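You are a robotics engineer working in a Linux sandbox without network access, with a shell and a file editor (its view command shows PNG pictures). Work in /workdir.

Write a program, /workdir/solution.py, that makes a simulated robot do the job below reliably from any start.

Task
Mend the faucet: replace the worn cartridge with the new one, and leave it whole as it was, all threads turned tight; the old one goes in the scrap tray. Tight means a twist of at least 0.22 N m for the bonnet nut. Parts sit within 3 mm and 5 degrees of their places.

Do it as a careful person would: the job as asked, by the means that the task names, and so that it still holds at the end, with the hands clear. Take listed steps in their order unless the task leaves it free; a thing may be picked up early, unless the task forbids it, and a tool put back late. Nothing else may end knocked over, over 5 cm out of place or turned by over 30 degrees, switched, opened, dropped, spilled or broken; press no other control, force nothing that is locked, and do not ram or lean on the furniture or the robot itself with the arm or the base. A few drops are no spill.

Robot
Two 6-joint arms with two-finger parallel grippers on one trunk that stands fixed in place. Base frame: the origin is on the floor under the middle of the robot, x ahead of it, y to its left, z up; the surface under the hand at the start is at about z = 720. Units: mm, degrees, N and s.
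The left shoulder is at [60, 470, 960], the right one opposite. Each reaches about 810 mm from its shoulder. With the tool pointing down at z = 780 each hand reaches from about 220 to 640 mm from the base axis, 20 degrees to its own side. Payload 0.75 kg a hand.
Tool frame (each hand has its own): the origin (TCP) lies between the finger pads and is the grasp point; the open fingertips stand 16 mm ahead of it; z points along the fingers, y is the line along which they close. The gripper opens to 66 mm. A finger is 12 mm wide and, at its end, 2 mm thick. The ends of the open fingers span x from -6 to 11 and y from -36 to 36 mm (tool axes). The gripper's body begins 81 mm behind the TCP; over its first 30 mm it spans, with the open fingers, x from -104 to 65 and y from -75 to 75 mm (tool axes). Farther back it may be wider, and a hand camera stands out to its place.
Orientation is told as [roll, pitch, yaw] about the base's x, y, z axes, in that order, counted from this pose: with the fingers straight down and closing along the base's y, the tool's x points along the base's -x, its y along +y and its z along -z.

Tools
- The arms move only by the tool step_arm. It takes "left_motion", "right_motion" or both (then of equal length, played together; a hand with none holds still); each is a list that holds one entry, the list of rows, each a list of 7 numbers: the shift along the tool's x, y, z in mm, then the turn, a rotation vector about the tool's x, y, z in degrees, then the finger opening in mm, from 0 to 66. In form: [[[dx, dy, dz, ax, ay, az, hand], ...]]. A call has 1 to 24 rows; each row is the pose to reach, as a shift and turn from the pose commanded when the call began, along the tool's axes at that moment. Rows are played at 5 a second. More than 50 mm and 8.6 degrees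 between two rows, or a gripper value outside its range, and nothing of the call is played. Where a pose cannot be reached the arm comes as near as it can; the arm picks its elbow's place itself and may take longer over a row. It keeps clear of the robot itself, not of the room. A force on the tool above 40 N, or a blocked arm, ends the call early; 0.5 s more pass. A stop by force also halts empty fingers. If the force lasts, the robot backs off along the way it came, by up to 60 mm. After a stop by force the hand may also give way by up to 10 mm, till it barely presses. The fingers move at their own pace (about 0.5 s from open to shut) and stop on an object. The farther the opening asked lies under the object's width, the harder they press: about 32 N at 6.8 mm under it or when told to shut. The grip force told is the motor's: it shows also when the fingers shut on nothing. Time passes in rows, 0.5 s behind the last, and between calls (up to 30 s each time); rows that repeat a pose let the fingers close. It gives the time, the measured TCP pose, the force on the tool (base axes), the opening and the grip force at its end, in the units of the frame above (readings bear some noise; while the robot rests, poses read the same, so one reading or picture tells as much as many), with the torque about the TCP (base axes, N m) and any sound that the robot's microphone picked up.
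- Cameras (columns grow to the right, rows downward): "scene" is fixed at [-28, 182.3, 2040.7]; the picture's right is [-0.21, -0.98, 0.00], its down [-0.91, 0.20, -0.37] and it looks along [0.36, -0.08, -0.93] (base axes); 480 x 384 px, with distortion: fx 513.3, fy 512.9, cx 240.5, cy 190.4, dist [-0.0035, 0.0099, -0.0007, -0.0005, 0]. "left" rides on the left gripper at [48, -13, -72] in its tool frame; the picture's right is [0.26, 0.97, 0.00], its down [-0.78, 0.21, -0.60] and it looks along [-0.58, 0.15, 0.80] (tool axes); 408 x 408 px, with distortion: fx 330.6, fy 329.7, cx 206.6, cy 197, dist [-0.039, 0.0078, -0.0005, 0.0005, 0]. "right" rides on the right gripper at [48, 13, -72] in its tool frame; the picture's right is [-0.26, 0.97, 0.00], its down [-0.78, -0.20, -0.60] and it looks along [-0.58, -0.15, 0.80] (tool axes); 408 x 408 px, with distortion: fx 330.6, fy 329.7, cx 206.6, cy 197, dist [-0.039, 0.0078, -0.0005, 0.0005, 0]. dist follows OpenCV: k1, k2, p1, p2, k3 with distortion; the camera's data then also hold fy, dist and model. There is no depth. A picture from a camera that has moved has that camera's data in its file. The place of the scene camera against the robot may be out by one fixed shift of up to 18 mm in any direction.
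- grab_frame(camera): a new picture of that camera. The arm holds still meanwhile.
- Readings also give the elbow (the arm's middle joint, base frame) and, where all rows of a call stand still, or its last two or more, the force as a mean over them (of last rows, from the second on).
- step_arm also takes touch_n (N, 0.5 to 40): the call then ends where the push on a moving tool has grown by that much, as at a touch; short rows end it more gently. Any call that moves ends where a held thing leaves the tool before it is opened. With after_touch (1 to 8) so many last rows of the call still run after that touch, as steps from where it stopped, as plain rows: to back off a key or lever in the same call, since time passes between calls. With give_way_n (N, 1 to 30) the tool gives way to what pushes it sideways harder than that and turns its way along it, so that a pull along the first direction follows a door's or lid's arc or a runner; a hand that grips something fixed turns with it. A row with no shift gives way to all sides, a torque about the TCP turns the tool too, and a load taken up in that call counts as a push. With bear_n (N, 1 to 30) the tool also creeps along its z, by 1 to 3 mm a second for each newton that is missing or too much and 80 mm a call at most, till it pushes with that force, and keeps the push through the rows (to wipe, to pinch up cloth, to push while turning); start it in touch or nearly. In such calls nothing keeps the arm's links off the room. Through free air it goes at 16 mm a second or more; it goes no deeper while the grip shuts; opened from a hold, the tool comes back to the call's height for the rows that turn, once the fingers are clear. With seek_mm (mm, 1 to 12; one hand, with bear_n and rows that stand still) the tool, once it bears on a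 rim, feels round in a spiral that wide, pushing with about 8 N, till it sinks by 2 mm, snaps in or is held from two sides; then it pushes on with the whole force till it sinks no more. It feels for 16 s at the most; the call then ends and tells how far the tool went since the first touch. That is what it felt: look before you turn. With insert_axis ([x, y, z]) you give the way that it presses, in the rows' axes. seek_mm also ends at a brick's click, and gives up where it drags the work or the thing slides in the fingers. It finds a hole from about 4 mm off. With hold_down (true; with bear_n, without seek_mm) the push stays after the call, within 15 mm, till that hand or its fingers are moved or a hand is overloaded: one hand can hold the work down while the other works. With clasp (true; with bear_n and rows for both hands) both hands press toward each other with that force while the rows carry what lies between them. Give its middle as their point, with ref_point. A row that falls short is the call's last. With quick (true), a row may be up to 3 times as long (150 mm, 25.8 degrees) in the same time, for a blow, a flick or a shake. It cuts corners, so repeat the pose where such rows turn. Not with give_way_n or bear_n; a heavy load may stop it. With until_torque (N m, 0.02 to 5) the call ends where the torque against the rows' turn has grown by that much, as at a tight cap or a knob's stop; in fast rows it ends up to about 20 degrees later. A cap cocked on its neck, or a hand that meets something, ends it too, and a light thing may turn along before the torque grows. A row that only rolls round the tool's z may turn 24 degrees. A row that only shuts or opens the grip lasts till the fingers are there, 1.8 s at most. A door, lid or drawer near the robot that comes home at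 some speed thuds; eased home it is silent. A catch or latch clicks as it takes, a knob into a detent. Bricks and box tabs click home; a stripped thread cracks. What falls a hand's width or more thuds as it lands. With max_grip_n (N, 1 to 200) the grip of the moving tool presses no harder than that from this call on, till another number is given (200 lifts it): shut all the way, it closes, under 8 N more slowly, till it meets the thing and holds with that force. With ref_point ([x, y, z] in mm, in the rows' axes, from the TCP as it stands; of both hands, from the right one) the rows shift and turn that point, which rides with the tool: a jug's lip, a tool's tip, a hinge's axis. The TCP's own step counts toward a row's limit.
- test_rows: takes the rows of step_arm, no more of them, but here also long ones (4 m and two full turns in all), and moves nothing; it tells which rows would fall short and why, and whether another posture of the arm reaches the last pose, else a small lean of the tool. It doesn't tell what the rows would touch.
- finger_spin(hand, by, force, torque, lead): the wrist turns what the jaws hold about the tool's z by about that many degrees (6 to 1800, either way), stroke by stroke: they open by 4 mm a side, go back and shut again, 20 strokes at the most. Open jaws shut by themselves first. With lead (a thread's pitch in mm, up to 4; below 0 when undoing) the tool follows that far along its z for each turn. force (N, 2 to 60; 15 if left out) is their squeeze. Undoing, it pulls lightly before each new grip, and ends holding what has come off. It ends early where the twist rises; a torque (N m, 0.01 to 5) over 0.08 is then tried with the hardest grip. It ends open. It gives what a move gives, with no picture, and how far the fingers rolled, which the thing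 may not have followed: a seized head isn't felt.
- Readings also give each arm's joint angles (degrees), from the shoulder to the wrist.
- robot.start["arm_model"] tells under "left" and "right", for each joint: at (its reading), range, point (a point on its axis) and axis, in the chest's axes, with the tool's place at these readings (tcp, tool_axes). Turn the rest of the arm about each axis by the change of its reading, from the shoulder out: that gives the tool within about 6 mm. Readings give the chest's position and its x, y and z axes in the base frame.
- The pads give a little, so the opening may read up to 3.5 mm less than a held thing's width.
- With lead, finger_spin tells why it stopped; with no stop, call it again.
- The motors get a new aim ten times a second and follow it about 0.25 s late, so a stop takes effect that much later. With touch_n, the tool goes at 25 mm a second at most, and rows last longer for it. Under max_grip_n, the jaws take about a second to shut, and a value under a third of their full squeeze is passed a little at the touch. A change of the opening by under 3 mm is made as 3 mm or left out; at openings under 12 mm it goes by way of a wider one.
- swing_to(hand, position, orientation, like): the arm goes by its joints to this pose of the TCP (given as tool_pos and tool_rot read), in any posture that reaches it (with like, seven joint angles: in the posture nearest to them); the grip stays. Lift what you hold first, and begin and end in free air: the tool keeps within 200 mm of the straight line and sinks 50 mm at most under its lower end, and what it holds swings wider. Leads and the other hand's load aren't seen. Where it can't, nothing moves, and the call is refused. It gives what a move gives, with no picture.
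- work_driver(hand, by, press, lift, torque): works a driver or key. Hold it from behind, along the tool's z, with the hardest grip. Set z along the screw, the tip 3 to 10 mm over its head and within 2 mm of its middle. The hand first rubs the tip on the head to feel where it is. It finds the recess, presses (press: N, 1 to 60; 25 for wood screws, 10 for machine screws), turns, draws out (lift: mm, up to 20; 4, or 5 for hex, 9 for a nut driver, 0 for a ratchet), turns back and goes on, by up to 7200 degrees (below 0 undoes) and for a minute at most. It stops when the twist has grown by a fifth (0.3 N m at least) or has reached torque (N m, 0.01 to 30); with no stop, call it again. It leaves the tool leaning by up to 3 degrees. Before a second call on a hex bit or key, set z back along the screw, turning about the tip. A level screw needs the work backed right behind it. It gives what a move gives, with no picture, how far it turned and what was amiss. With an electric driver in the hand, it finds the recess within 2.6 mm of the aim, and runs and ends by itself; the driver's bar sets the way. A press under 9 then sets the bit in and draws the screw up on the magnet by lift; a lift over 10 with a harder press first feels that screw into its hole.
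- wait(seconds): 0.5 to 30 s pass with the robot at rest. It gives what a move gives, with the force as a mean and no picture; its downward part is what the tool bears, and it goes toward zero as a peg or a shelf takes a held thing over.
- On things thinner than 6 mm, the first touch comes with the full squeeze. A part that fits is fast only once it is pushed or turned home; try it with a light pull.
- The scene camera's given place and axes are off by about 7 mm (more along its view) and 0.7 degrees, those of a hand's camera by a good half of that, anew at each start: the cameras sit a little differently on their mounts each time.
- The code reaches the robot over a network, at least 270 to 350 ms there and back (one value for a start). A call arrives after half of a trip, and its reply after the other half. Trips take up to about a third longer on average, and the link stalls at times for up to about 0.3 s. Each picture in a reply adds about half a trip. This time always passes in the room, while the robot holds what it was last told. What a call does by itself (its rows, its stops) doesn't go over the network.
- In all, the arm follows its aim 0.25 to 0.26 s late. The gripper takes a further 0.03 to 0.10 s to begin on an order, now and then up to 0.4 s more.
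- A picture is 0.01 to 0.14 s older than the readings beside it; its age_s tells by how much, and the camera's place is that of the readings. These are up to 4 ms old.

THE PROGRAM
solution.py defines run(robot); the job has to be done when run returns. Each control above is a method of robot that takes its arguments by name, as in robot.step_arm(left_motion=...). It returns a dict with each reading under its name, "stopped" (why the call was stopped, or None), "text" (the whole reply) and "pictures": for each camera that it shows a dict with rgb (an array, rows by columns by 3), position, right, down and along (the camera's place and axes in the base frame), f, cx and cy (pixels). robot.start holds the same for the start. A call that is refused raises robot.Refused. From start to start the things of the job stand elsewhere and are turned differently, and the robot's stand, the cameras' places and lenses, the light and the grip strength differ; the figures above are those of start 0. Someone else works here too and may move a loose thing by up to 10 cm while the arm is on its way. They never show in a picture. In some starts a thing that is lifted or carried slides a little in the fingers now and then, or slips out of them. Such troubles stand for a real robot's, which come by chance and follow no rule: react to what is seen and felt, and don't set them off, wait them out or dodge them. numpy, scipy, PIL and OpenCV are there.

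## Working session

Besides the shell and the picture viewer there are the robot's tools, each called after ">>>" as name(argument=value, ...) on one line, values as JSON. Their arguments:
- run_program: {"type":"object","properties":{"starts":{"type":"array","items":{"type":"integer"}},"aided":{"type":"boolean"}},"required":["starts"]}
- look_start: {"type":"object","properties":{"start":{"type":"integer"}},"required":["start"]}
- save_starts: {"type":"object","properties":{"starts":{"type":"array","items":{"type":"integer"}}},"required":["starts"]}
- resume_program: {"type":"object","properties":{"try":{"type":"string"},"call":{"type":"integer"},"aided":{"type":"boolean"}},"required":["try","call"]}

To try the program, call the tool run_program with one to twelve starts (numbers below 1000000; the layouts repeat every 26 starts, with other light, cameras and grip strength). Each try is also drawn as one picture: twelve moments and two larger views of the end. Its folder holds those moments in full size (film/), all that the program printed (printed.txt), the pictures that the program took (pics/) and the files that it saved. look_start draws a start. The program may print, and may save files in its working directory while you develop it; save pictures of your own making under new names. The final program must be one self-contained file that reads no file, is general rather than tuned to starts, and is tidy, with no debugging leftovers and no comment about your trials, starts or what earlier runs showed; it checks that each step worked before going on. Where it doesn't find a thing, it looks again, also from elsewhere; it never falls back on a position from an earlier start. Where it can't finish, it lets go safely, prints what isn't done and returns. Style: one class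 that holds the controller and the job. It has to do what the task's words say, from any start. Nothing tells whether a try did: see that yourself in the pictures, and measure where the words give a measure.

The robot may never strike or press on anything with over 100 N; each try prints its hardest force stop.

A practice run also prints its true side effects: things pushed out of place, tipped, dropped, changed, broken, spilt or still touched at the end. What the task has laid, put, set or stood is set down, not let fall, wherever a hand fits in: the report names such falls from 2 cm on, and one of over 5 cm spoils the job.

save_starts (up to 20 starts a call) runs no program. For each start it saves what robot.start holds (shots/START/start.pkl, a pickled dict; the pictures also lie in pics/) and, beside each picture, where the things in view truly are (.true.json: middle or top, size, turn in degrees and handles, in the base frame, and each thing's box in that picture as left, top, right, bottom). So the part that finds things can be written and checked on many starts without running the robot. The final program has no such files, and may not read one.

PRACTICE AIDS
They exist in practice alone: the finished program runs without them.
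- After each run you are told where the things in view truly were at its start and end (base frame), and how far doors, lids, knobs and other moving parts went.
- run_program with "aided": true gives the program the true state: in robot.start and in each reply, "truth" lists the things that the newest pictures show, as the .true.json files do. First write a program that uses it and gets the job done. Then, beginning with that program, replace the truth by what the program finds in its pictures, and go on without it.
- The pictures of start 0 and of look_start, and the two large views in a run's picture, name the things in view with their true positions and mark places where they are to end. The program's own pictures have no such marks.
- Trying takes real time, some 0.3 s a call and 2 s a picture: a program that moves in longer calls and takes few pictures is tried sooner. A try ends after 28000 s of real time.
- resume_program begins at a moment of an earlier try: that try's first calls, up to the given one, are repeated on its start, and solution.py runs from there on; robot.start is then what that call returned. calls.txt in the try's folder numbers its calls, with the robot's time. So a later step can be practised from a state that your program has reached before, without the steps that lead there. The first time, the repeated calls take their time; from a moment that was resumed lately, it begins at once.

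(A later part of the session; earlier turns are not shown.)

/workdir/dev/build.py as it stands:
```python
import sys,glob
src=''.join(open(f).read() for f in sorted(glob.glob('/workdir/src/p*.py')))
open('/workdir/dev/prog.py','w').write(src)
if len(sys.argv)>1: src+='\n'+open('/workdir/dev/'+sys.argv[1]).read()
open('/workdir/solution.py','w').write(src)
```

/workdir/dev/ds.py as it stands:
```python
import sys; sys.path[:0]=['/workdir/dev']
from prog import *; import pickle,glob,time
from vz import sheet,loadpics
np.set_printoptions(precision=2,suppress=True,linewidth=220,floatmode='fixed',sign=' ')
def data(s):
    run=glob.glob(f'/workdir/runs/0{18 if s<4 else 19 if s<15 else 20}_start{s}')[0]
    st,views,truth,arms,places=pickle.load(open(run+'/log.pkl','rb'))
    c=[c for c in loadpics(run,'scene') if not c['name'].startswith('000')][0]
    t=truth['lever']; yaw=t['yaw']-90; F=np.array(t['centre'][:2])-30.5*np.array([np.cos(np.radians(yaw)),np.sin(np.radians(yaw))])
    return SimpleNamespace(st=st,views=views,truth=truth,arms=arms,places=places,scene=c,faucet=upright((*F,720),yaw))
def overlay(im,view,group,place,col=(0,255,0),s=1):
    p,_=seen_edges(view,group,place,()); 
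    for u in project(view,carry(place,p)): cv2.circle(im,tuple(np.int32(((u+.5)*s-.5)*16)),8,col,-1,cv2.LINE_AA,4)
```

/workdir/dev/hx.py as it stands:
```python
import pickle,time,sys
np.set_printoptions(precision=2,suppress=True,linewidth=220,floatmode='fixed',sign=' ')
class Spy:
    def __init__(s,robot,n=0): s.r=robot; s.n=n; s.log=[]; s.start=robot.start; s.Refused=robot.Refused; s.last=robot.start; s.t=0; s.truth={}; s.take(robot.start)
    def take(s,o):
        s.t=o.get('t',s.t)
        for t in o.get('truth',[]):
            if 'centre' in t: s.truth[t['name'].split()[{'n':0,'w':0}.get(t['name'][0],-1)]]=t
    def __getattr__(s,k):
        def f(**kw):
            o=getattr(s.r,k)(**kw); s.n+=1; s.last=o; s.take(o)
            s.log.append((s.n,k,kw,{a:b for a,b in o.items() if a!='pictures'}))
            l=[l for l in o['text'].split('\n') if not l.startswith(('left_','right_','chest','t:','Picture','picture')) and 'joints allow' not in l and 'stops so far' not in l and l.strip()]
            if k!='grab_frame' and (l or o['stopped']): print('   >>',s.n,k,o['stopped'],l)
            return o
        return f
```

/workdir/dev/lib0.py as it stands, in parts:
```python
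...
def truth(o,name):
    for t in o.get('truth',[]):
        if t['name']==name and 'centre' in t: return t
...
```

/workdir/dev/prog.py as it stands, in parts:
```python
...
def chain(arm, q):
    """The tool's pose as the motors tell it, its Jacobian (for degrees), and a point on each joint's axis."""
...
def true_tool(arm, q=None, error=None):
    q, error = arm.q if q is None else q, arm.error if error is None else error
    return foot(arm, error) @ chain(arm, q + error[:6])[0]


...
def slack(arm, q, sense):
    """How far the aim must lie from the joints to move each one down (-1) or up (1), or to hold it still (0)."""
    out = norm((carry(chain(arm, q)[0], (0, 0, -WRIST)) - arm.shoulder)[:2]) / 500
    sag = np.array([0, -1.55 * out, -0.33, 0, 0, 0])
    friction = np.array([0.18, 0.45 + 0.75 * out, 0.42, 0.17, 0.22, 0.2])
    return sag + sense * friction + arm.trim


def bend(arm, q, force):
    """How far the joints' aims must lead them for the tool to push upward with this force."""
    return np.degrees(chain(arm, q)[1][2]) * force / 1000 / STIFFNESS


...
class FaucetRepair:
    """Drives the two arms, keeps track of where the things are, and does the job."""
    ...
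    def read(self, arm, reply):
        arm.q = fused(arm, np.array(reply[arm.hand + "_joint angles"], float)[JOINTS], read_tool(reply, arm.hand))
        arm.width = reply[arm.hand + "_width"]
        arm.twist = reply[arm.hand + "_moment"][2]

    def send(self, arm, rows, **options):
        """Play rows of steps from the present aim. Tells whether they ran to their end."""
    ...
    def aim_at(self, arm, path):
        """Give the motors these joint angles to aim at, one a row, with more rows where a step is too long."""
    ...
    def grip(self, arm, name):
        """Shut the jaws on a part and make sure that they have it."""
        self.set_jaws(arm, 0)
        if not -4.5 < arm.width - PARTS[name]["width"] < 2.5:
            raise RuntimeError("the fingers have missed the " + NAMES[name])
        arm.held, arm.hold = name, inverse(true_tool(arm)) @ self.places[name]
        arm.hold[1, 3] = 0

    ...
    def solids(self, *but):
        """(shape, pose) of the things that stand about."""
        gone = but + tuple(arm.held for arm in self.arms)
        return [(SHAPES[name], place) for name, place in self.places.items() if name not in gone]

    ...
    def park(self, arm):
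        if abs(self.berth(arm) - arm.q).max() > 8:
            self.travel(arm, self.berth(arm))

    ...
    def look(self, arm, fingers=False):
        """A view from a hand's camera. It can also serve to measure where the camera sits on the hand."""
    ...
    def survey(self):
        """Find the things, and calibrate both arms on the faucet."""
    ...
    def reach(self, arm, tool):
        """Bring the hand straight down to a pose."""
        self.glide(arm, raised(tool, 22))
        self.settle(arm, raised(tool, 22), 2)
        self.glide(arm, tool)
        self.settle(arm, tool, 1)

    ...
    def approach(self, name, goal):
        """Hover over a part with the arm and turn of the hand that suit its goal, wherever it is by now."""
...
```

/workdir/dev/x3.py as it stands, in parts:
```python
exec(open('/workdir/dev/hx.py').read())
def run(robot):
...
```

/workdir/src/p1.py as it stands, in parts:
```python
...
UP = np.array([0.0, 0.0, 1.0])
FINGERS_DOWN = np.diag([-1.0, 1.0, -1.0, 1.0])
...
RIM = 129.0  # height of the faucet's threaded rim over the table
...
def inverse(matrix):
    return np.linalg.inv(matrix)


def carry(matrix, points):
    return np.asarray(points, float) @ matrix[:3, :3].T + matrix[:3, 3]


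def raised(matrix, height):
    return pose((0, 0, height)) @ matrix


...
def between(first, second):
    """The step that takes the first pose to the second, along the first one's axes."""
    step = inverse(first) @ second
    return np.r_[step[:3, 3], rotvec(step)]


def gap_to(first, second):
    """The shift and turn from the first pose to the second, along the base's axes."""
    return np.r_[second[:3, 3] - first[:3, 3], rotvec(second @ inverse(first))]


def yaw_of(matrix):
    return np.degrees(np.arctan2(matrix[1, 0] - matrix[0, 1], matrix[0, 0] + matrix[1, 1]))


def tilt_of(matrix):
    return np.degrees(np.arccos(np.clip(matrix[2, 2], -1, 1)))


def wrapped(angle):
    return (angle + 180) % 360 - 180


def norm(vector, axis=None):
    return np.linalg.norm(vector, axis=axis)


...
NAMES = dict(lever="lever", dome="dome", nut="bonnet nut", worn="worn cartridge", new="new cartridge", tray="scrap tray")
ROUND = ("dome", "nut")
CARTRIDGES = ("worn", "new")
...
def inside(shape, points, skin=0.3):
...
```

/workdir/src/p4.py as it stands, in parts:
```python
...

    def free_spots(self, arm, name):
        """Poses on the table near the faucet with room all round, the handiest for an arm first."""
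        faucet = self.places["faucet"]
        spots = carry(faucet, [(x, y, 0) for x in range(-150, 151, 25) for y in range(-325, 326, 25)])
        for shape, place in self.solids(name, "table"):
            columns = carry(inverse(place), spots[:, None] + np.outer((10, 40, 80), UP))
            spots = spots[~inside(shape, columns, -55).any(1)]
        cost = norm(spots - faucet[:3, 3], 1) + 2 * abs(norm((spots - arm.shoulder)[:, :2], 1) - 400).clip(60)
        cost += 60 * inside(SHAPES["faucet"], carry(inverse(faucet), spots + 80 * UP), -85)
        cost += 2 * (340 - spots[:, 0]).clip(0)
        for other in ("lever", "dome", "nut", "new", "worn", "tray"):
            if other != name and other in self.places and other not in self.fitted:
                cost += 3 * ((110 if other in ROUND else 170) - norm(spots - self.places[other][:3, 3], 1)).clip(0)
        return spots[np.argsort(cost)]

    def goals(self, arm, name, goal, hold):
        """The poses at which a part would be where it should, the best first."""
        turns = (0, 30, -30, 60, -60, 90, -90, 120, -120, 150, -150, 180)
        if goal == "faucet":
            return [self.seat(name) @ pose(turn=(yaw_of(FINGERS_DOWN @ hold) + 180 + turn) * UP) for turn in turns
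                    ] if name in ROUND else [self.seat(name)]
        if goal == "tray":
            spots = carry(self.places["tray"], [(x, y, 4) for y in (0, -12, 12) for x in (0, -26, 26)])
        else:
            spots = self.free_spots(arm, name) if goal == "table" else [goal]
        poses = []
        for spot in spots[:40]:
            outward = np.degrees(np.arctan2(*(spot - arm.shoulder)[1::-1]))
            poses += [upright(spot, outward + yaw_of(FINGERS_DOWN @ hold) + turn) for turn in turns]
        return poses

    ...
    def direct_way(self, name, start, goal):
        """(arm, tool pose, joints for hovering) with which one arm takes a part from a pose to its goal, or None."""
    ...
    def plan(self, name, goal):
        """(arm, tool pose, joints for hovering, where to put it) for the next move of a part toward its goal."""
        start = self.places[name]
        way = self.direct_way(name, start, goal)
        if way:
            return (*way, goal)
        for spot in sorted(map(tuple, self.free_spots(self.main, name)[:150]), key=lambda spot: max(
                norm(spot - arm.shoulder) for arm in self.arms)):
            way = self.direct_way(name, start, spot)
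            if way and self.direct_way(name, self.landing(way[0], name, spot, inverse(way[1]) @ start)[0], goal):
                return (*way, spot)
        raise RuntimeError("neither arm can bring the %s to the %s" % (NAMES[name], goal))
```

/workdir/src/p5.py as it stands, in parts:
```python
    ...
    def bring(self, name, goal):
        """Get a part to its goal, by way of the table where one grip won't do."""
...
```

View /workdir/v/t.png

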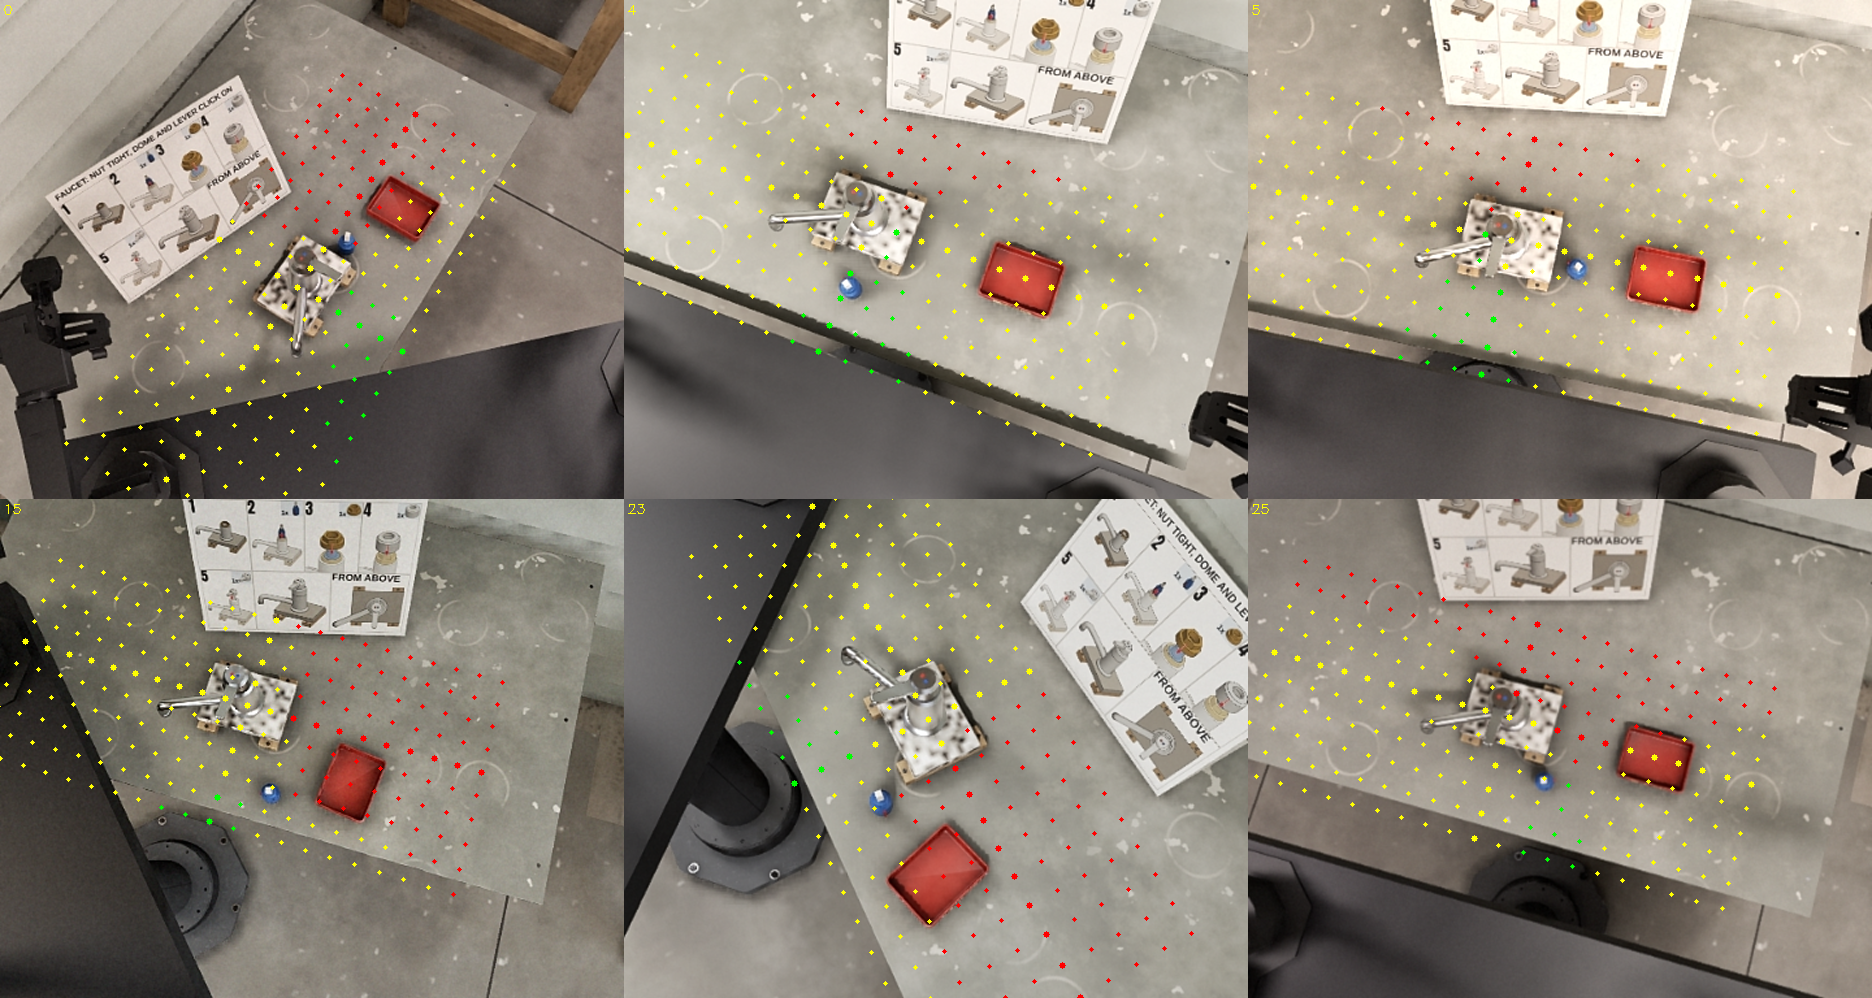

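```bash
cd /workdir; python - <<'E'
p=open('src/p4.py').read()
old=p[p.index("    def free_spots("):p.index("    def goals(")]
new='''    def free_spots(self, name, room):
        """Spots on the table near the faucet that have this much room all round."""
        spots = carry(self.places["faucet"], [(x, y, 0) for x in range(-175, 176, 25) for y in range(-425, 426, 25)])
        for shape, place in self.solids(name, "table"):
            columns = carry(inverse(place), spots[:, None] + np.outer((10, 40, 80), UP))
            spots = spots[~inside(shape, columns, -room).any(1)]
        return spots

    def resting_spots(self, arm, name):
        """Where an arm may lay a part aside, the handiest spot first, sparing those that both arms reach."""
        spots = self.free_spots(name, 55)
        out = [norm((spots - each.shoulder)[:, :2], 1) for each in sorted(self.arms, key=lambda each: each is not arm)]
        cost = 0.5 * norm(spots - self.places["faucet"][:3, 3], 1) + 2 * abs(out[0] - 400).clip(90) + 3 * (720 - out[1]).clip(0)
        cost += 2 * (330 - spots[:, 0]).clip(0)
        for room in (70, 85, 100, 115):
            cost += 30 * ~(spots[:, None] == self.free_spots(name, room)).all(2).any(1)
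        return spots[np.argsort(cost)]

'''
p=p.replace(old,new)
p=p.replace('spots = self.free_spots(arm, name) if goal == "table" else [goal]','spots = self.resting_spots(arm, name) if goal == "table" else [goal]')
old=p[p.index("        for spot in sorted(map(tuple"):p.index("            way = self.direct_way(name, start, spot)")]
new='''        spots = self.free_spots(name, 48)
        shared = np.max([norm(spots - arm.shoulder, 1) for arm in self.arms], 0) + 2 * (290 - spots[:, 0]).clip(0)
        for spot in map(tuple, spots[np.argsort(shared)][:60]):
'''
p=p.replace(old,new)
open('src/p4.py','w').write(p)
E
python dev/build.py; cd dev; timeout 570 python tp.py
```

```text
0 1.1s lever/l[-125 -200] dome/l[-150  -99] nut/l[ -50 -150] worn/l[ 149   25] worn/r[  82  260] new/l~10[ 149   25] new/l nut/l dome/l lever/l
1 1.2s lever/l[-125 -200] dome/l[-175  -50] nut/l[ -50 -150] worn/l[ 149   25] worn/r[  98  254] new/l~10[ 149   25] new/l nut/l dome/l lever/l
2 1.0s lever/l[ -25 -275] dome/l[175 -50] nut/l[ 174 -175] worn/l[ 175  150] worn/r[   9  290] new/l~10[ 175  150] new/l nut/l dome/l lever/l
3 1.1s lever/l[-125 -200] dome/l[-175  -50] nut/l[ -50 -150] worn/l[149 -25] worn/r[  74  231] new/l nut/l dome/l lever/l
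4 1.0s lever/l[ -75 -200] dome/l[ -75 -350] nut/l[  74 -275] worn/l[ 150  100] worn/r[   9  290] new/l nut/l dome/l lever/l
5 0.8s lever/r[-50 150] dome/r[-100  250] nut/r[-150  375] worn/r[   9  290] new/r nut/r dome/r lever/r
6 1.0s lever/l[-100 -200] dome/l[-150  -25] nut/l[-149 -124] worn/l[ 149   25] worn/r[ 112  253] new/r~18[ 149   25] new/l nut/l dome/l lever/l
7 1.3s lever/l[ -75 -200] dome/l[ -75 -350] nut/l[  74 -275] worn/l[ 150   50] worn/r[   9  290] new/r[ 150   50] new/l nut/l dome/l lever/l
8 1.4s lever/l[ -75 -200] dome/l[ -75 -350] nut/l[  74 -275] worn/l[ 150   50] worn/r[ -8 155] new/r[ 150   50] new/l nut/l dome/l lever/l
9 1.3s lever/l[ -75 -200] dome/l[ -75 -350] nut/l[  74 -275] worn/l[ 150   50] worn/r[-48 142] new/r[ 150   50] new/l nut/l dome/l lever/l
10 1.6s lever/l[ -75 -174] dome/l[-150  -25] nut/l[-149 -124] worn/l[ 149   25] worn/r~18[   9  289] new/l~10[ 149   25] new/l nut/l dome/l lever/l
11 2.2s lever/l[-100 -200] dome/l[-150  -25] nut/l[-149 -124] worn/l[ 149   25] worn/r~26[   9  289] new/l nut/l dome/l lever/l
12 1.0s lever/l[ -50 -225] dome/l[   0 -375] nut/l[ 124 -250] worn/l[ 175  100] worn/r[  15  189] new/l nut/l dome/l lever/l
13 1.2s lever/l[-175 -249] dome/l[ -50 -150] nut/l[-150   75] worn/l[ 174   75] worn/r[ 123  246] new/l nut/l dome/l lever/l
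14 1.1s lever/l[ -25 -275] dome/l[175 -50] nut/l[ 174 -175] worn/l[ 150  150] worn/r[   9  290] new/r[ 175  150] new/l nut/l dome/l lever/l
15 2.2s lever/l[-100 -249] dome/l[ -49 -175] nut/l[-174 -350] worn/l[ 175   25] worn/r~18[ 122  238] new/l~10[ 175   75] new/l nut/l dome/l lever/l
16 0.7s lever/l[ -50 -175] FAIL there is no clear way for the left arm
17 1.7s lever/l[ -50 -225] dome/l[-125 -350] nut/l[  25 -400] worn/l[ 150   50] worn/r[ 106  203] new/r~18[ 150   50] new/l nut/l dome/l lever/l
18 1.8s lever/l[-125 -200] dome/l[-150  -75] nut/l[ -50 -150] worn/l[ 149   25] worn/r~18[   9  289] new/r[ 149   25] new/l nut/l dome/l lever/l
19 1.3s lever/l[-100 -200] dome/l[-150  -25] nut/l[-149 -124] worn/l[149 -50] worn/r[  84  194] new/l nut/l dome/l lever/l
20 2.0s lever/l[ -75 -174] dome/l[-175 -225] nut/l[-174 -325] worn/l[ 174   25] worn/r~18[   9  289] new/l[ 149   25] new/l nut/l dome/l lever/l
21 1.5s lever/l[ -25 -275] dome/l[175 -50] nut/l[ 174 -175] worn/l[ 175  125] worn/r~10[  28  181] new/r[ 175  150] new/l nut/l dome/l lever/l
22 1.5s lever/l[ -75 -200] dome/l[ -75 -350] nut/l[  74 -275] worn/l[ 150   50] worn/r[ 115  183] new/l~19[ 150   50] new/l nut/l dome/l lever/l
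23 1.2s lever/l[ -75 -199] dome/l[-175 -299] nut/l[-150  -99] worn/l[174 -25] worn/r~10[ 120  243] new/r~10[174 -25] new/l nut/l dome/l lever/l
24 1.9s lever/l[-125 -200] dome/l[ -50 -150] nut/l[-150  -75] worn/l[ 149   25] worn/r~18[   9  263] new/l~18[ 149   25] new/l nut/l dome/l lever/l
25 0.9s lever/l[ -25 -275] dome/l[175 -50] nut/l[ 174 -175] worn/l[ 175  150] worn/r[   9  290] new/l nut/l dome/l lever/l
```

```bash
cd /workdir; cat >> src/p5.py <<'E'

    def work(self):
        self.survey()
        for name, goal in STEPS:
            self.bring(name, goal)
        for arm in self.arms:
            self.park(arm)
E
python - <<'E'
p=open('/workdir/src/p1.py').read()
p=p.replace('ROUND = ("dome"','''STEPS = (("lever", "table"), ("dome", "table"), ("nut", "table"), ("worn", "tray"),
         ("new", "faucet"), ("nut", "faucet"), ("dome", "faucet"), ("lever", "faucet"))
ROUND = ("dome"''')
open('/workdir/src/p1.py','w').write(p)
E
cat > dev/hy.py <<'E'
exec(open('/workdir/dev/hx.py').read())
import os,copy,traceback
def trace(J,r,names,verbose=()):
    def wrap(k):
        f=getattr(J,k)
        def g(*a,**kw):
            n0=r.n; t0=time.process_time(); arm=next((x for x in a if isinstance(x,SimpleNamespace)),None)
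            try: o=f(*a,**kw)
            except RuntimeError as e:
                print('%4d-%d %s RAISES %s'%(n0,r.n,k,e)); raise
            s=''
            if k=='bear': s='most %.0f left %.1f'%(a[2],o)+' off %s'%gap_to(a[1],true_tool(arm))
            if k=='settle': s='off %s'%gap_to(a[1],true_tool(arm))
            if k in('grip',): s='w %.1f hold %s'%(arm.width,between(FINGERS_DOWN,arm.hold))
            if k=='check_hold': s='w %.1f hold %s'%(arm.width,between(FINGERS_DOWN,arm.hold))+cmp(r,arm.held,true_tool(arm)@arm.hold)
            if k=='sight': s='%s %s'%(a[1],o)+cmp(r,a[1],J.places[a[1]])
            if k=='calibrate': s='%s n=%d F %s %.1f'%(arm.error,len(arm.sightings),J.places['faucet'][:2,3],yaw_of(J.places['faucet']))
            if k=='sight_faucet': s='none' if o is None else str(gap_to(raised(J.places['faucet'],RIM),o))
            if k=='roll': s='%.0f %s q6 %.1f twist %.2f'%(a[1],o,arm.q[5],arm.twist)
            if k=='plan': s='%s %s tool %s tilt %.0f -> %s'%(a,o[0].hand,o[1][:3,3],tilt_of(o[1]@FINGERS_DOWN),o[3])
            if k in('enter','sweep'): s=str(o)
            if k=='travel': s=str(true_tool(arm)[:3,3])
            print('%4d-%d t%.0f %s %s %s'%(n0,r.n,r.t,k,arm.hand[0] if arm else '',s))
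            return o
        setattr(J,k,g)
    for k in names: wrap(k)
MID=dict(lever=(30.5,0,19),dome=(0,0,16),nut=(0,0,11.2),worn=(1.45,0,38),new=(1.45,0,38),tray=(0,0,14))
def cmp(r,name,place):
    t=r.truth.get(name)
    if not t or r.when.get(name)!=r.n: return ''
    return ' | est-true %s yaw %.0f/%.0f tilt %.0f/%.0f'%(carry(place,MID[name])-t['centre'],yaw_of(place),wrapped(t['yaw']+90),tilt_of(place),t['tilt'])
def save(J,r,tag):
    d={k:v for k,v in J.__dict__.items() if k!='robot' and not callable(v)}
    pickle.dump(d,open('state%d.pkl'%r.n,'wb')); print('=== state',r.n,tag)
def begin(robot):
    if 'arm_model' in robot.start:
        r=Spy(robot); return FaucetRepair(r),r,False
    tr,n=open('/workdir/dev/resume.txt').read().split()
    r=Spy(robot,int(n)); J=FaucetRepair.__new__(FaucetRepair); J.__dict__.update(pickle.load(open('/workdir/runs/%s/state%s.pkl'%(tr,n),'rb'))); J.robot=r
    return J,r,True
def shot(J,r,name):
    J.look(J.main); t=r.truth.get(name); print('   TRUTH',name,t and (t['centre'],t['yaw'],t['tilt'],t['foot_top_z']),r.when.get(name)==r.n)
E
python - <<'E'
p=open('/workdir/dev/hx.py').read()
p=p.replace("s.truth={}; s.take","s.truth={}; s.when={}; s.take")
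p=p.replace("if 'centre' in t: s.truth[t['name'].split()[{'n':0,'w':0}.get(t['name'][0],-1)]]=t","if 'centre' in t: k=t['name'].split()[{'n':0,'w':0}.get(t['name'][0],-1)]; s.truth[k]=t; s.when[k]=s.n")
open('/workdir/dev/hx.py','w').write(p)
E
cat > dev/x4.py <<'E'
exec(open('/workdir/dev/hy.py').read())
def run(robot):
    J,r,resumed=begin(robot)
    trace(J,r,'bear settle grip check_hold sight calibrate sight_faucet roll plan enter sweep travel let_go'.split())
    try:
        if not resumed: J.survey()
        while J.done<len(STEPS):
            save(J,r,STEPS[J.done]); J.bring(*STEPS[J.done]); J.done+=1
        for arm in J.arms: J.park(arm)
    except Exception: traceback.print_exc(file=sys.stdout)
    pickle.dump(r.log,open('log.pkl','wb'))
E
python dev/build.py x4.py
```

```text
(no output)
```

>>> run_program(starts=[4], aided=true)

```text
start 4: the program ran to its end; ended at 324 s after 154 calls; force stops 0; side effects: faucet worn is still touched; picture: runs/021_start4/film.png
truly, at the start (base frame, mm): new cartridge middle [295.0, 37.0, 758.0], turned 145.0 degrees; trim dome middle [420.0, 50.0, 856.0], turned -90.0 degrees; faucet lever middle [389.0, 50.0, 892.0], turned -90.0 degrees; scrap tray top [410.0, -240.0, 724.0], turned -90.0 degrees; scrap tray middle [410.0, -240.0, 734.0], turned -90.0 degrees
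truly, at the end (base frame, mm): new cartridge middle [295.0, 37.0, 758.0], turned 145.0 degrees; bonnet nut middle [320.0, 273.0, 731.0], turned 42.0 degrees; trim dome middle [496.0, 400.0, 736.0], turned -99.0 degrees; faucet lever middle [468.0, 263.0, 739.0], turned -116.0 degrees; worn cartridge middle [419.0, 49.0, 872.0], turned -90.0 degrees; scrap tray top [410.0, -240.0, 724.0], turned -90.0 degrees; scrap tray middle [410.0, -240.0, 734.0], turned -90.0 degrees; faucet leaflet middle [770.0, -88.0, 853.0], turned -80.0 degrees
t248 roll l 310 True q6 -151.7 twist 0.05
 109-110 t249 settle l off [ 0.02 -0.26 -1.65 -0.28 -0.16 -0.20]
 110-111 t251 grip l w 50.3 hold [  0.16   0.00 -23.59  -0.26  -0.22  20.26]
 111-112 t257 roll l -310 True q6 156.7 twist 0.02
 112-113 t258 let_go l 
 113-114 t260 roll l 110 True q6 48.3 twist 0.00
 114-115 t262 settle l off [ 0.13  0.59 -0.41 -0.15 -0.25  0.47]
 115-116 t263 grip l w 50.3 hold [  0.19   0.00 -25.30   0.24  -0.50 179.93]
 116-120 t268 bear l most 30 left 0.5 off [-0.47 -1.26 -0.36  0.06 -0.21 -0.16]
 121-122 t270 check_hold l w 50.3 hold [  0.12   0.05 -20.94  -0.14  -0.36 169.36] | est-true [ 9.96  7.24 -0.39] yaw 170/107 tilt 0/0
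 122-125 t280 travel l [ 325.92  280.38  790.79]
 125-126 t280 check_hold l w 50.3 hold [  0.04   0.01 -20.84   0.05  -0.05 166.95] | est-true [ 6.97  6.33  0.06] yaw -168/130 tilt 0/0
 127-132 t289 bear l most 3 left 6.8 off [ 1.14 -1.40  6.77 -0.35 -0.46 -0.05]
 132-133 t290 let_go l 
 134-135 t293 sight l nut True | est-true [ 7.32  5.75  0.26] yaw -167/132 tilt 0/0
=== state 135 ('worn', 'tray')
 135-135 t293 plan  ('worn', 'tray') left tool [ 429.89   57.37  883.50] tilt 0 -> (np.float64(281.60036997303695), np.float64(-45.15967644701369), np.float64(720.0))
 135-137 t300 travel l [ 429.73   57.43  933.52]
 138-138 t300 sight_faucet l [ 0.01 -0.25 -0.32 -0.08 -0.01 -0.11]
 138-138 t300 calibrate l [-0.00  0.20 -0.24 -2.65 -0.98  1.72  0.00  0.00 -0.50  0.04  0.02  0.00  1.78 -2.58 -7.46 -0.33  0.00 -0.25] n=18 F [ 429.85   57.34] -179.1
 139-139 t303 settle l off [-0.81  0.54 -1.94  0.11  0.10 -0.10]
 140-141 t307 settle l off [ 0.33  0.10  0.19 -0.32 -0.40 -0.35]
 141-142 t309 grip l w 9.0 hold [  -0.54    0.00  -68.89   -0.63    0.79 -179.86]
   >> 153 step_arm stopped in row 2 (left hand): the arm was blocked; the commanded pose is now the measured one ['stopped in row 2 (left hand): the arm was blocked; the commanded pose is now the measured one']
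 142-154 t323 bear l most 30 left 20.2 off [ -0.03  -0.98 -20.12  -0.00   0.28   0.07]
Traceback (most recent call last):
  File "solution.py", line 1349, in run
    save(J,r,STEPS[J.done]); J.bring(*STEPS[J.done]); J.done+=1
                             ~~~~~~~^^^^^^^^^^^^^^^^
  File "solution.py", line 1327, in bring
    arm, target = self.pick(name, goal)
                  ~~~~~~~~~^^^^^^^^^^^^
  File "solution.py", line 1217, in pick
    raise RuntimeError("the %s does not come off" % NAMES[name])
RuntimeError: the worn cartridge does not come off
```

```bash
cd /workdir; head -c 9000 runs/021_start4/printed.txt | cut -c1-220; cat > dev/lg.py <<'E'
import sys,glob,pickle,numpy as np
np.set_printoptions(precision=1,suppress=True,linewidth=220,floatmode='fixed',sign=' ')
run=[r for r in glob.glob('/workdir/runs/%03d_*'%int(sys.argv[1])) if len(sys.argv)<5 or r.endswith('start'+sys.argv[4])][0]
a,b=int(sys.argv[2]),int(sys.argv[3])
for n,k,kw,o in pickle.load(open(run+'/log.pkl','rb')):
    if a<=n<=b and k!='grab_frame':
        h=kw.get('hand') or ('left' if 'left_motion' in kw else 'right')
        m=kw.get(h+'_motion'); 
        print(n,'t%.1f'%o['t'],k[:5],h[0],(len(m[0]),np.array(m[0][-1])) if m else '','p',np.array(o[h+'_tool_pos']),'r',np.array(o[h+'_tool_rot']),'F',np.array(o[h+'_ft_force']),'Mz %.2f'%o[h+'_moment'][2],'w',o[h+'_width'],(o['stopped'] or '')[:50])
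E
python dev/lg.py 21 141 154
```

```text
   0-2 t5 travel l [  259.66   492.84  1061.03]
   2-4 t11 travel r [ 259.90 -493.10 1061.63]
   5-6 t16 travel l [  371.58    80.85  1036.05]
   7-7 t16 sight_faucet l [ -4.83  -1.48  -4.82   3.81   1.18 163.84]
   7-7 t16 calibrate l [ 0.19  0.17  0.01 -2.39 -1.47 -0.02 -0.07 -0.04 -0.30  0.03 -0.02 -0.00  1.65 -2.11 -7.54 -0.06  0.07 -0.14] n=2 F [ 426.44   52.96] 179.2
   7-8 t22 travel l [ 395.29   37.07  979.44]
   9-9 t22 sight_faucet l [ 1.67 -0.12  0.42 -0.23  0.02 -0.89]
   9-9 t22 calibrate l [ 0.05  0.25  0.03 -2.52 -1.41  1.42 -0.01 -0.01 -0.05  0.02 -0.00 -0.00  1.68 -2.49 -7.50 -0.27  0.08 -0.19] n=4 F [ 428.97   55.63] -179.7
   9-11 t32 travel l [ 442.11   85.94  982.02]
  12-12 t32 sight_faucet l [ 0.95  0.20 -1.19 -0.40 -0.07  0.99]
  12-12 t32 calibrate l [ 0.03  0.00  0.19 -2.74 -1.17  1.77 -0.00 -0.01 -0.84 -0.02  0.03 -0.00  1.80 -2.51 -7.42 -0.31 -0.02 -0.24] n=6 F [ 429.42   58.07] -179.0
  12-13 t38 travel l [ 352.12  126.34  992.03]
  14-14 t38 sight_faucet l [-0.58  0.65 -0.68  0.09 -0.12  0.20]
  14-14 t38 calibrate l [ 0.00  0.25 -0.33 -2.73 -0.89  1.98 -0.00  0.00 -1.05 -0.00  0.03 -0.00  1.80 -2.54 -7.42 -0.31 -0.03 -0.26] n=8 F [ 430.06   57.76] -178.7
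  14-15 t42 travel l [ 411.08   70.26  952.83]
  16-16 t42 sight_faucet l [ 0.14 -0.04 -0.31  0.07 -0.07 -0.01]
  16-16 t42 calibrate l [-0.00  0.24 -0.31 -2.72 -0.90  1.95  0.00  0.00 -1.03 -0.02  0.04  0.00  1.80 -2.55 -7.45 -0.31 -0.03 -0.26] n=10 F [ 430.00   57.73] -178.8
  16-17 t48 travel l [  260.04   492.89  1062.32]
  16-19 t55 travel r [361.02 -19.27 990.61]
  20-20 t55 sight_faucet r [-3.12 -4.05 -1.27 -1.60 -3.50  0.13]
  20-20 t55 calibrate r [-2.17  0.97 -1.54  4.28  0.84 -2.28  4.29  2.71  1.45  0.02  0.13 -0.01 -0.05  0.52 -3.27  0.18  0.04  0.04] n=2 F [ 430.00   57.73] -178.8
  20-21 t61 travel r [417.24 -11.03 965.89]
  22-22 t61 sight_faucet r [ 1.51 -4.33 -0.30 -0.13 -0.19 -0.13]
  22-22 t61 calibrate r [-1.48  0.51 -0.89  4.01  1.04 -1.41  9.55  3.83  1.29  0.17  0.26 -0.01  0.29 -0.10 -2.91 -0.24 -0.35 -0.09] n=4 F [ 430.00   57.73] -178.8
  22-24 t71 travel r [ 373.00   38.56  970.57]
  25-25 t71 sight_faucet r [-0.58 -0.34 -0.66 -0.21  0.15  0.13]
  25-25 t71 calibrate r [-1.42  0.22 -0.48  3.83  0.87 -1.25 10.21  4.60  0.63  0.23  0.30 -0.01  0.28 -0.08 -3.02 -0.22 -0.27 -0.03] n=6 F [ 430.00   57.73] -178.8
  25-26 t76 travel r [ 387.76    9.60  948.78]
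  27-27 t76 sight_faucet r [ 0.38 -0.30 -0.25 -0.02 -0.33 -0.79]
  27-27 t76 calibrate r [-1.26  0.27 -0.67  3.68  1.01 -1.17 11.10  3.77  0.37  0.30  0.44 -0.01  0.32 -0.09 -3.05 -0.21 -0.27 -0.00] n=8 F [ 430.00   57.73] -178.8
=== state 27 ('lever', 'table')
  27-27 t76 plan  ('lever', 'table') left tool [ 430.00   57.73  894.00] tilt 0 -> table
  27-29 t85 travel r [ 258.12 -493.60 1061.90]
  27-31 t92 travel l [ 428.83   57.77  926.00]
  32-32 t92 sight_faucet l [-0.12 -0.45 -0.23 -0.03  0.01 -0.28]
  32-32 t92 calibrate l [-0.01  0.23 -0.26 -2.64 -0.96  1.78  0.00  0.00 -0.63  0.04  0.01  0.00  1.80 -2.56 -7.45 -0.32 -0.01 -0.25] n=12 F [ 429.82   57.38] -179.0
  33-33 t94 settle l off [-1.40  0.48  0.83  0.14  0.12 -0.08]
  34-35 t98 settle l off [ 0.14 -0.22 -0.39 -0.50 -0.06  0.03]
  35-36 t100 grip l w 43.0 hold [ -0.02   0.00 -20.65   0.08  -0.60 179.88]
   >> 38 step_arm None ['heard: pop']
  36-41 t106 bear l most 30 left -6.6 off [-0.21 -0.79  9.07 -0.40 -0.33  0.04]
  42-43 t108 check_hold l w 43.0 hold [  0.54   0.22 -21.00  -0.81  -0.65 179.99] | est-true [10.66  6.99 -0.38] yaw -179/0 tilt 1/0
  43-46 t116 travel l [ 498.77  259.25  791.66]
  46-47 t116 check_hold l w 43.0 hold [   0.47    0.13  -20.93    0.76    0.41 -179.89] | est-true [ 6.67  7.49 -0.25] yaw 154/-27 tilt 0/1
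  48-53 t125 bear l most 3 left 7.9 off [ 1.13 -0.54  8.35 -0.08 -0.18  0.26]
  53-54 t126 let_go l 
  55-56 t129 sight l lever True | est-true [ 7.83  8.47  0.19] yaw 153/-26 tilt 0/0
=== state 56 ('dome', 'table')
  56-56 t129 plan  ('dome', 'table') left tool [ 429.82   57.38  865.00] tilt 0 -> table
  56-59 t138 travel l [ 429.39   58.50  928.00]
  60-60 t138 sight_faucet l [ 0.21 -0.11 -0.45 -0.02  0.01 -0.17]
  60-60 t138 calibrate l [-0.00  0.22 -0.24 -2.64 -0.98  1.74 -0.00  0.00 -0.49  0.03  0.01  0.00  1.79 -2.56 -7.46 -0.32 -0.00 -0.25] n=14 F [ 429.83   57.33] -179.0
  61-61 t141 settle l off [-0.69  0.93  0.74  0.17  0.14 -0.04]
  62-62 t143 settle l off [ 0.70 -0.30  0.24 -0.05 -0.05 -0.00]
  62-63 t145 grip l w 55.8 hold [ -0.84   0.00 -25.18   0.08  -0.06 179.94]
   >> 64 step_arm None ['heard: pop']
  63-67 t149 bear l most 30 left -0.2 off [ 0.80 -0.13  0.45 -0.06 -0.07  0.01]
  68-69 t152 check_hold l w 55.8 hold [  -0.75   -0.08  -24.94   -0.05   -0.11 -179.96] | est-true [ 9.30  7.46  0.01] yaw -179/0 tilt 0/0
  69-72 t161 travel l [ 499.11  408.44  794.53]
  72-73 t161 check_hold l w 55.8 hold [  -0.62   -0.06  -24.98    0.24   -0.08 -179.96] | est-true [ 4.44  7.53 -0.60] yaw 172/-9 tilt 0/0
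  74-80 t171 bear l most 3 left 7.7 off [ 1.83 -0.46  7.67 -0.07 -0.48 -0.07]
  80-81 t173 let_go l 
  82-83 t176 sight l dome True | est-true [ 4.66  7.98 -0.17] yaw 172/-9 tilt 0/0
=== state 83 ('nut', 'table')
  83-83 t176 plan  ('nut', 'table') left tool [ 429.83   57.33  862.00] tilt 0 -> table
  83-85 t183 travel l [ 428.82   56.84  923.81]
  86-86 t183 sight_faucet l [ 0.07  0.10  0.13  0.01  0.11 -0.12]
  86-86 t183 calibrate l [ 0.00  0.21 -0.24 -2.66 -0.98  1.77 -0.00 -0.00 -0.56  0.03  0.02 -0.00  1.80 -2.57 -7.46 -0.33 -0.01 -0.26] n=16 F [ 429.89   57.37] -179.0
  87-87 t186 settle l off [-0.27  0.79 -0.09  0.21  0.19  0.00]
  88-88 t188 settle l off [ 0.36  0.46 -0.89  0.04  0.01  0.02]
  88-88 t188 sweep l [-110, 200]
  88-89 t191 roll l 200 True q6 -152.1 twist -0.01
  89-89 t191 settle l off [ 0.50  0.42 -0.61  0.07 -0.01  0.67]
  89-90 t193 grip l w 49.5 hold [  0.38   0.00 -20.44  -0.11  -0.04  19.90]
  90-91 t198 roll l -310 True q6 156.6 twist -0.05
  91-92 t200 let_go l 
  92-93 t204 roll l 310 True q6 -151.8 twist 0.02
  93-93 t204 settle l off [ 0.11 -0.29 -0.84 -0.18 -0.09  0.96]
  93-94 t205 grip l w 50.0 hold [  0.27   0.00 -21.30  -0.06  -0.15  19.88]
  94-95 t211 roll l -310 True q6 156.4 twist -0.05
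  95-96 t212 let_go l 
  96-97 t216 roll l 310 True q6 -151.8 twist 0.03
  97-101 t223 settle l off [-0.34  0.21 -1.18  0.01  0.07 -0.14]
 101-102 t224 grip l w 49.8 hold [ -0.48   0.00 -22.73  -0.05   0.06  20.16]
 102-103 t230 roll l -310 True q6 156.5 twist -0.06
 103-104 t231 let_go l 
 104-105 t235 roll l 310 True q6 -151.8 twist -0.01
 105-105 t235 settle l off [-0.11  0.06 -0.99 -0.16 -0.06  0.97]
 105-106 t237 grip l w 49.8 hold [ -0.63   0.00 -23.85  -0.14   0.05  19.74]
 106-107 t242 roll l -310 True q6 157.0 twist -0.01
 107-108 t244 let_go l 
 108-109 t248 roll l 310 True q6 -151.7 twist 0.05
 109-110 t249 settle l off [ 0.02 -0.26 -1.65 -0.28 -0.16 -0.20]
 110-111 t251 grip l w 50.3 hold [  0.16   0.00 -23.59  -0.26  -0.22  20.26]
 111-112 t257 roll l -310 True q6 156.7 twist 0.02
 112-113 t258 let_go l 
 113-114 t260 roll l 110 True q6 48.3 twist 0.00
 114-115 t262 settle l off [ 0.13  0.59 -0.41 -0.15 -0.25  0.47]
 115-116 t263 grip l w 50.3 hold [  0.19   0.00 -25.30   0.24  -0.50 179.93]
 116-120 t268 bear l most 30 left 0.5 off [-0.47 -1.26 -0.36  0.06 -0.21 -0.16]
 121-122 t270 check_hold l w 50.3 hold [  0.12   0.05 -20.94  -0.14  -0.36 169.36] | est-true [ 9.96  7.24 -0.39] yaw 170/107 tilt 0/0
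 122-125 t280 travel l [ 325.92  280.38  790.79]
 125-126 t280 check_hold l w 50.3 hold [  0.04   0.01 -20.84   0.05  -0.05 166.95] | est-true [ 6.97  6.33  0.06] yaw -168/130 tilt 0/0
 127-132 t289 bear l most 3 left 6.8 off [ 1.14 -1.40  6.77 -0.35 -0.46 -0.05]
 132-133 t290 let_go l 
 134-135 t293 sight l nut True | est-true [ 7.32  5.75  0.26] yaw -167/132 tilt 0/0
=== state 135 ('worn', 'tray')
 135-135 t293 plan  ('worn', 'tray') left tool [ 429.89   57.37  883.50] tilt 0 -> (np.float64(281.60036997303695), np.float64(-45.15967644701369), np.float64(720.0))
 135-137 t300 travel l [ 429.73   57.43  933.52]
 138-138 t300 sight_faucet l [ 0.01 -0.25 -0.32 -0.08 -0.01 -0.11]
 138-138 t300 calibrate l [-0.00  0.20 -0.24 -2.65 -0.98  1.72  0.00  0.00 -0.50  0.04  0.02  0.00  1.78 -2.58 -7.46 -0.33  0.00 -0.25] n=18 F [ 429.85   57.34] -179.1
 139-139 t303 settle l off [-0.81  0.54 -1.94  0.11  0.10 -0.10]
 140-141 t307 settle l off [ 0.33  0.10  0.19 -0.32 -0.40 -0.35]
 141-142 t309 grip l w 9.0 hold [  -0.54    0.00  -68.89   -0.63    0.79 -179.86]
   >> 153 step_arm stopped in row 2 (left hand): the arm was blocked; the commanded pose is now the measured one ['stopped in row 2 (left hand): the arm was blocked; the commanded pose is now the measured one']
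 142-154 t323 bear l most 30 left 20.2 off [ -0.03  -0.98 -20.12  -0.00   0.28   0.07]
Traceback (most recent call last):
  File "solution.py", line 1349, in run
    save(J,r,STEPS[J.done]); J.bring(*STEPS[J.done]); J.done+=1
                             ~~~~~~~^^^^^^^^^^^^^^^^
141 t307.0 step_ l (4, array([ 0.0,  0.0,  0.2,  0.3, -0.3, -0.0, 66.0])) p [ 420.7   54.2  885.6] r [-1.4  2.2 -0.8] F [ 7.6 -8.8  0.8] Mz 0.01 w 66.0 
142 t308.6 step_ l (2, array([ 0.0,  0.0,  0.0,  0.0,  0.0,  0.0,  0.0])) p [ 420.4   54.1  885.4] r [-1.6  2.2 -0.6] F [ 13.1 -14.6   4.9] Mz -0.03 w 9.0 
143 t309.8 step_ l (2, array([ 0.3,  0.7,  5.1, -1.1,  1.1, -0.4,  0.0])) p [ 420.3   54.2  885.6] r [-1.1  2.5 -0.5] F [-11.7  12.5  -1.2] Mz -0.07 w 9.0 
144 t311.0 step_ l (2, array([ -1.1,  -4.0, -29.9,   2.7,  -2.2,   0.4,   0.0])) p [ 420.1   54.2  885.5] r [-1.1  2.6 -0.5] F [  3.9  -3.8 -10.9] Mz -0.01 w 9.0 
145 t312.2 step_ l (2, array([-0.7, -2.0, -8.7,  0.8, -0.6,  0.0,  0.0])) p [ 419.7   54.6  886.7] r [-1.0  2.8 -0.5] F [ -3.8   6.3 -16.6] Mz 0.00 w 9.0 
146 t313.4 step_ l (2, array([ 0.2, -0.1, -3.6, -0.1, -0.1, -0.0,  0.0])) p [ 419.7   54.4  889.7] r [-1.0  2.9 -0.5] F [ -5.5   6.5 -21.7] Mz 0.01 w 9.0 
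147 t314.7 step_ l (2, array([ 0.1, -0.0, -3.1, -0.0, -0.0,  0.0,  0.0])) p [ 419.6   54.7  890.7] r [-1.0  2.9 -0.5] F [ -2.3   3.3 -22.4] Mz 0.03 w 9.0 
148 t315.9 step_ l (2, array([-0.8, -2.7, -8.9,  1.1, -0.7,  0.0,  0.0])) p [ 419.6   54.6  891.1] r [-1.0  2.9 -0.5] F [  8.2  -8.6 -20.7] Mz -0.02 w 9.0 
149 t317.1 step_ l (2, array([ -0.7,  -2.6, -12.2,   1.1,  -0.8,   0.1,   0.0])) p [ 419.8   53.7  894.9] r [-1.1  2.9 -0.5] F [  1.9  -1.1 -24.7] Mz 0.00 w 9.0 
150 t318.4 step_ l (2, array([ 0.1,  0.2, -6.4, -0.1, -0.1,  0.1,  0.0])) p [ 419.9   53.7  898.3] r [-1.1  3.0 -0.6] F [  5.4  -4.5 -24.5] Mz 0.00 w 9.0 
151 t319.6 step_ l (2, array([ 0.1, -0.1, -3.3, -0.0, -0.0,  0.0,  0.0])) p [ 420.0   53.4  901.2] r [-1.1  3.0 -0.6] F [  4.4  -4.2 -24.0] Mz 0.03 w 9.0 
152 t320.8 step_ l (2, array([ 0.2, -0.1, -2.9,  0.0,  0.0,  0.0,  0.0])) p [ 420.0   53.5  902.3] r [-1.1  2.9 -0.6] F [  8.8  -8.6 -24.8] Mz 0.03 w 9.0 
153 t322.2 step_ l (2, array([ -1.7,  -3.7, -12.6,   1.6,  -1.2,   0.2,   0.0])) p [ 420.4   53.1  903.5] r [-1.2  2.9 -0.6] F [ 6.3 -5.4  2.1] Mz 0.01 w 9.0 stopped in row 2 (left hand): the arm was blocked;
154 t323.2 step_ l (1, array([ -0.8,  -2.4, -18.6,   1.5,  -1.4,  -0.1,   0.0])) p [ 420.3   53.2  903.6] r [-1.1  2.9 -0.6] F [ 4.7 -3.4 -4.0] Mz 0.00 w 9.0 
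```

```bash
cd /workdir; echo "021_start4 83" > dev/resume.txt; cat > dev/x5.py <<'E'
exec(open('/workdir/dev/hy.py').read())
def run(robot):
    J,r,resumed=begin(robot)
    arm,tool,target=J.approach('nut','table'); J.reach(arm,raised(tool,-2)); J.grip(arm,'nut')
    def show(tag):
        o=r.last; print(tag,'t%.1f'%o['t'],'p',np.array(o['left_tool_pos']),'r',np.array(o['left_tool_rot']),'F',np.array(o['left_ft_force']),'w',o['left_width'])
    q0=arm.q.copy(); base=q0+slack(arm,q0,0)
    def aim(f): return base+bend(arm,q0,f)
    def lead(f): return between(chain(arm,q0)[0],chain(arm,aim(f))[0])
    # ramp in one call
    print('ramp'); fs=np.linspace(8,42,24); print([int(-lead(f)[2]) for f in fs])
    J.aim_at(arm,[aim(f) for f in fs]); show('ramp')
    J.aim_at(arm,[base]*2); show('relaxed')
    for f in np.arange(14,40,2.):
        ok=J.aim_at(arm,[aim(f)]); show('f %.0f lead %s'%(f,lead(f)))
        if not ok: break
    J.aim_at(arm,[base]*2); show('relaxed')
    try:
        ok=J.send(arm,[np.zeros(6)]*24,bear_n=25,insert_axis=[0,0,-1]); show('bear')
        ok=J.send(arm,[np.zeros(6)]*24,bear_n=25,insert_axis=[0,0,-1]); show('bear')
    except robot.Refused as e: print('refused',e)
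    pickle.dump(r.log,open('log.pkl','wb'))
E
python dev/build.py x5.py
```

```text
(no output)
```

>>> resume_program(try="021_start4", call=83, aided=true)

```text
start 4: the program crashed; ended at 176 s after 0 calls; force stops 0; side effects: none; picture: runs/022_start4/film.png
truly, at the start (base frame, mm): new cartridge middle [295.0, 37.0, 758.0], turned 145.0 degrees; trim dome middle [420.0, 50.0, 856.0], turned -90.0 degrees; faucet lever middle [389.0, 50.0, 892.0], turned -90.0 degrees; scrap tray top [410.0, -240.0, 724.0], turned -90.0 degrees; scrap tray middle [410.0, -240.0, 734.0], turned -90.0 degrees
truly, at the end (base frame, mm): new cartridge middle [295.0, 37.0, 758.0], turned 145.0 degrees; bonnet nut middle [420.0, 50.0, 852.0], turned -90.0 degrees; trim dome middle [496.0, 400.0, 736.0], turned -99.0 degrees; faucet lever middle [468.0, 263.0, 739.0], turned -116.0 degrees; worn cartridge middle [419.0, 50.0, 853.0], turned -90.0 degrees; scrap tray top [410.0, -240.0, 724.0], turned -90.0 degrees
Traceback (most recent call last):
  File "solution.py", line 1344, in run
    J,r,resumed=begin(robot)
                ~~~~~^^^^^^^
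  File "<string>", line 37, in begin
  File "solution.py", line 737, in __init__
    self.arms = [make_arm(robot.start, hand) for hand in HANDS]
                 ~~~~~~~~^^^^^^^^^^^^^^^^^^^
  File "solution.py", line 592, in make_arm
    mount=inverse(tool) @ camera_pose(start["pictures"][hand]), error=np.zeros(18), sightings=[],
                                      ~~~~~~~~~~~~~~~~~^^^^^^
KeyError: 'right'
```

```bash
cd /workdir; sed -i "s/if 'arm_model' in robot.start:/if len(robot.start.get('pictures',{}))==3:/" dev/hy.py; python dev/build.py x5.py
```

```text
(no output)
```

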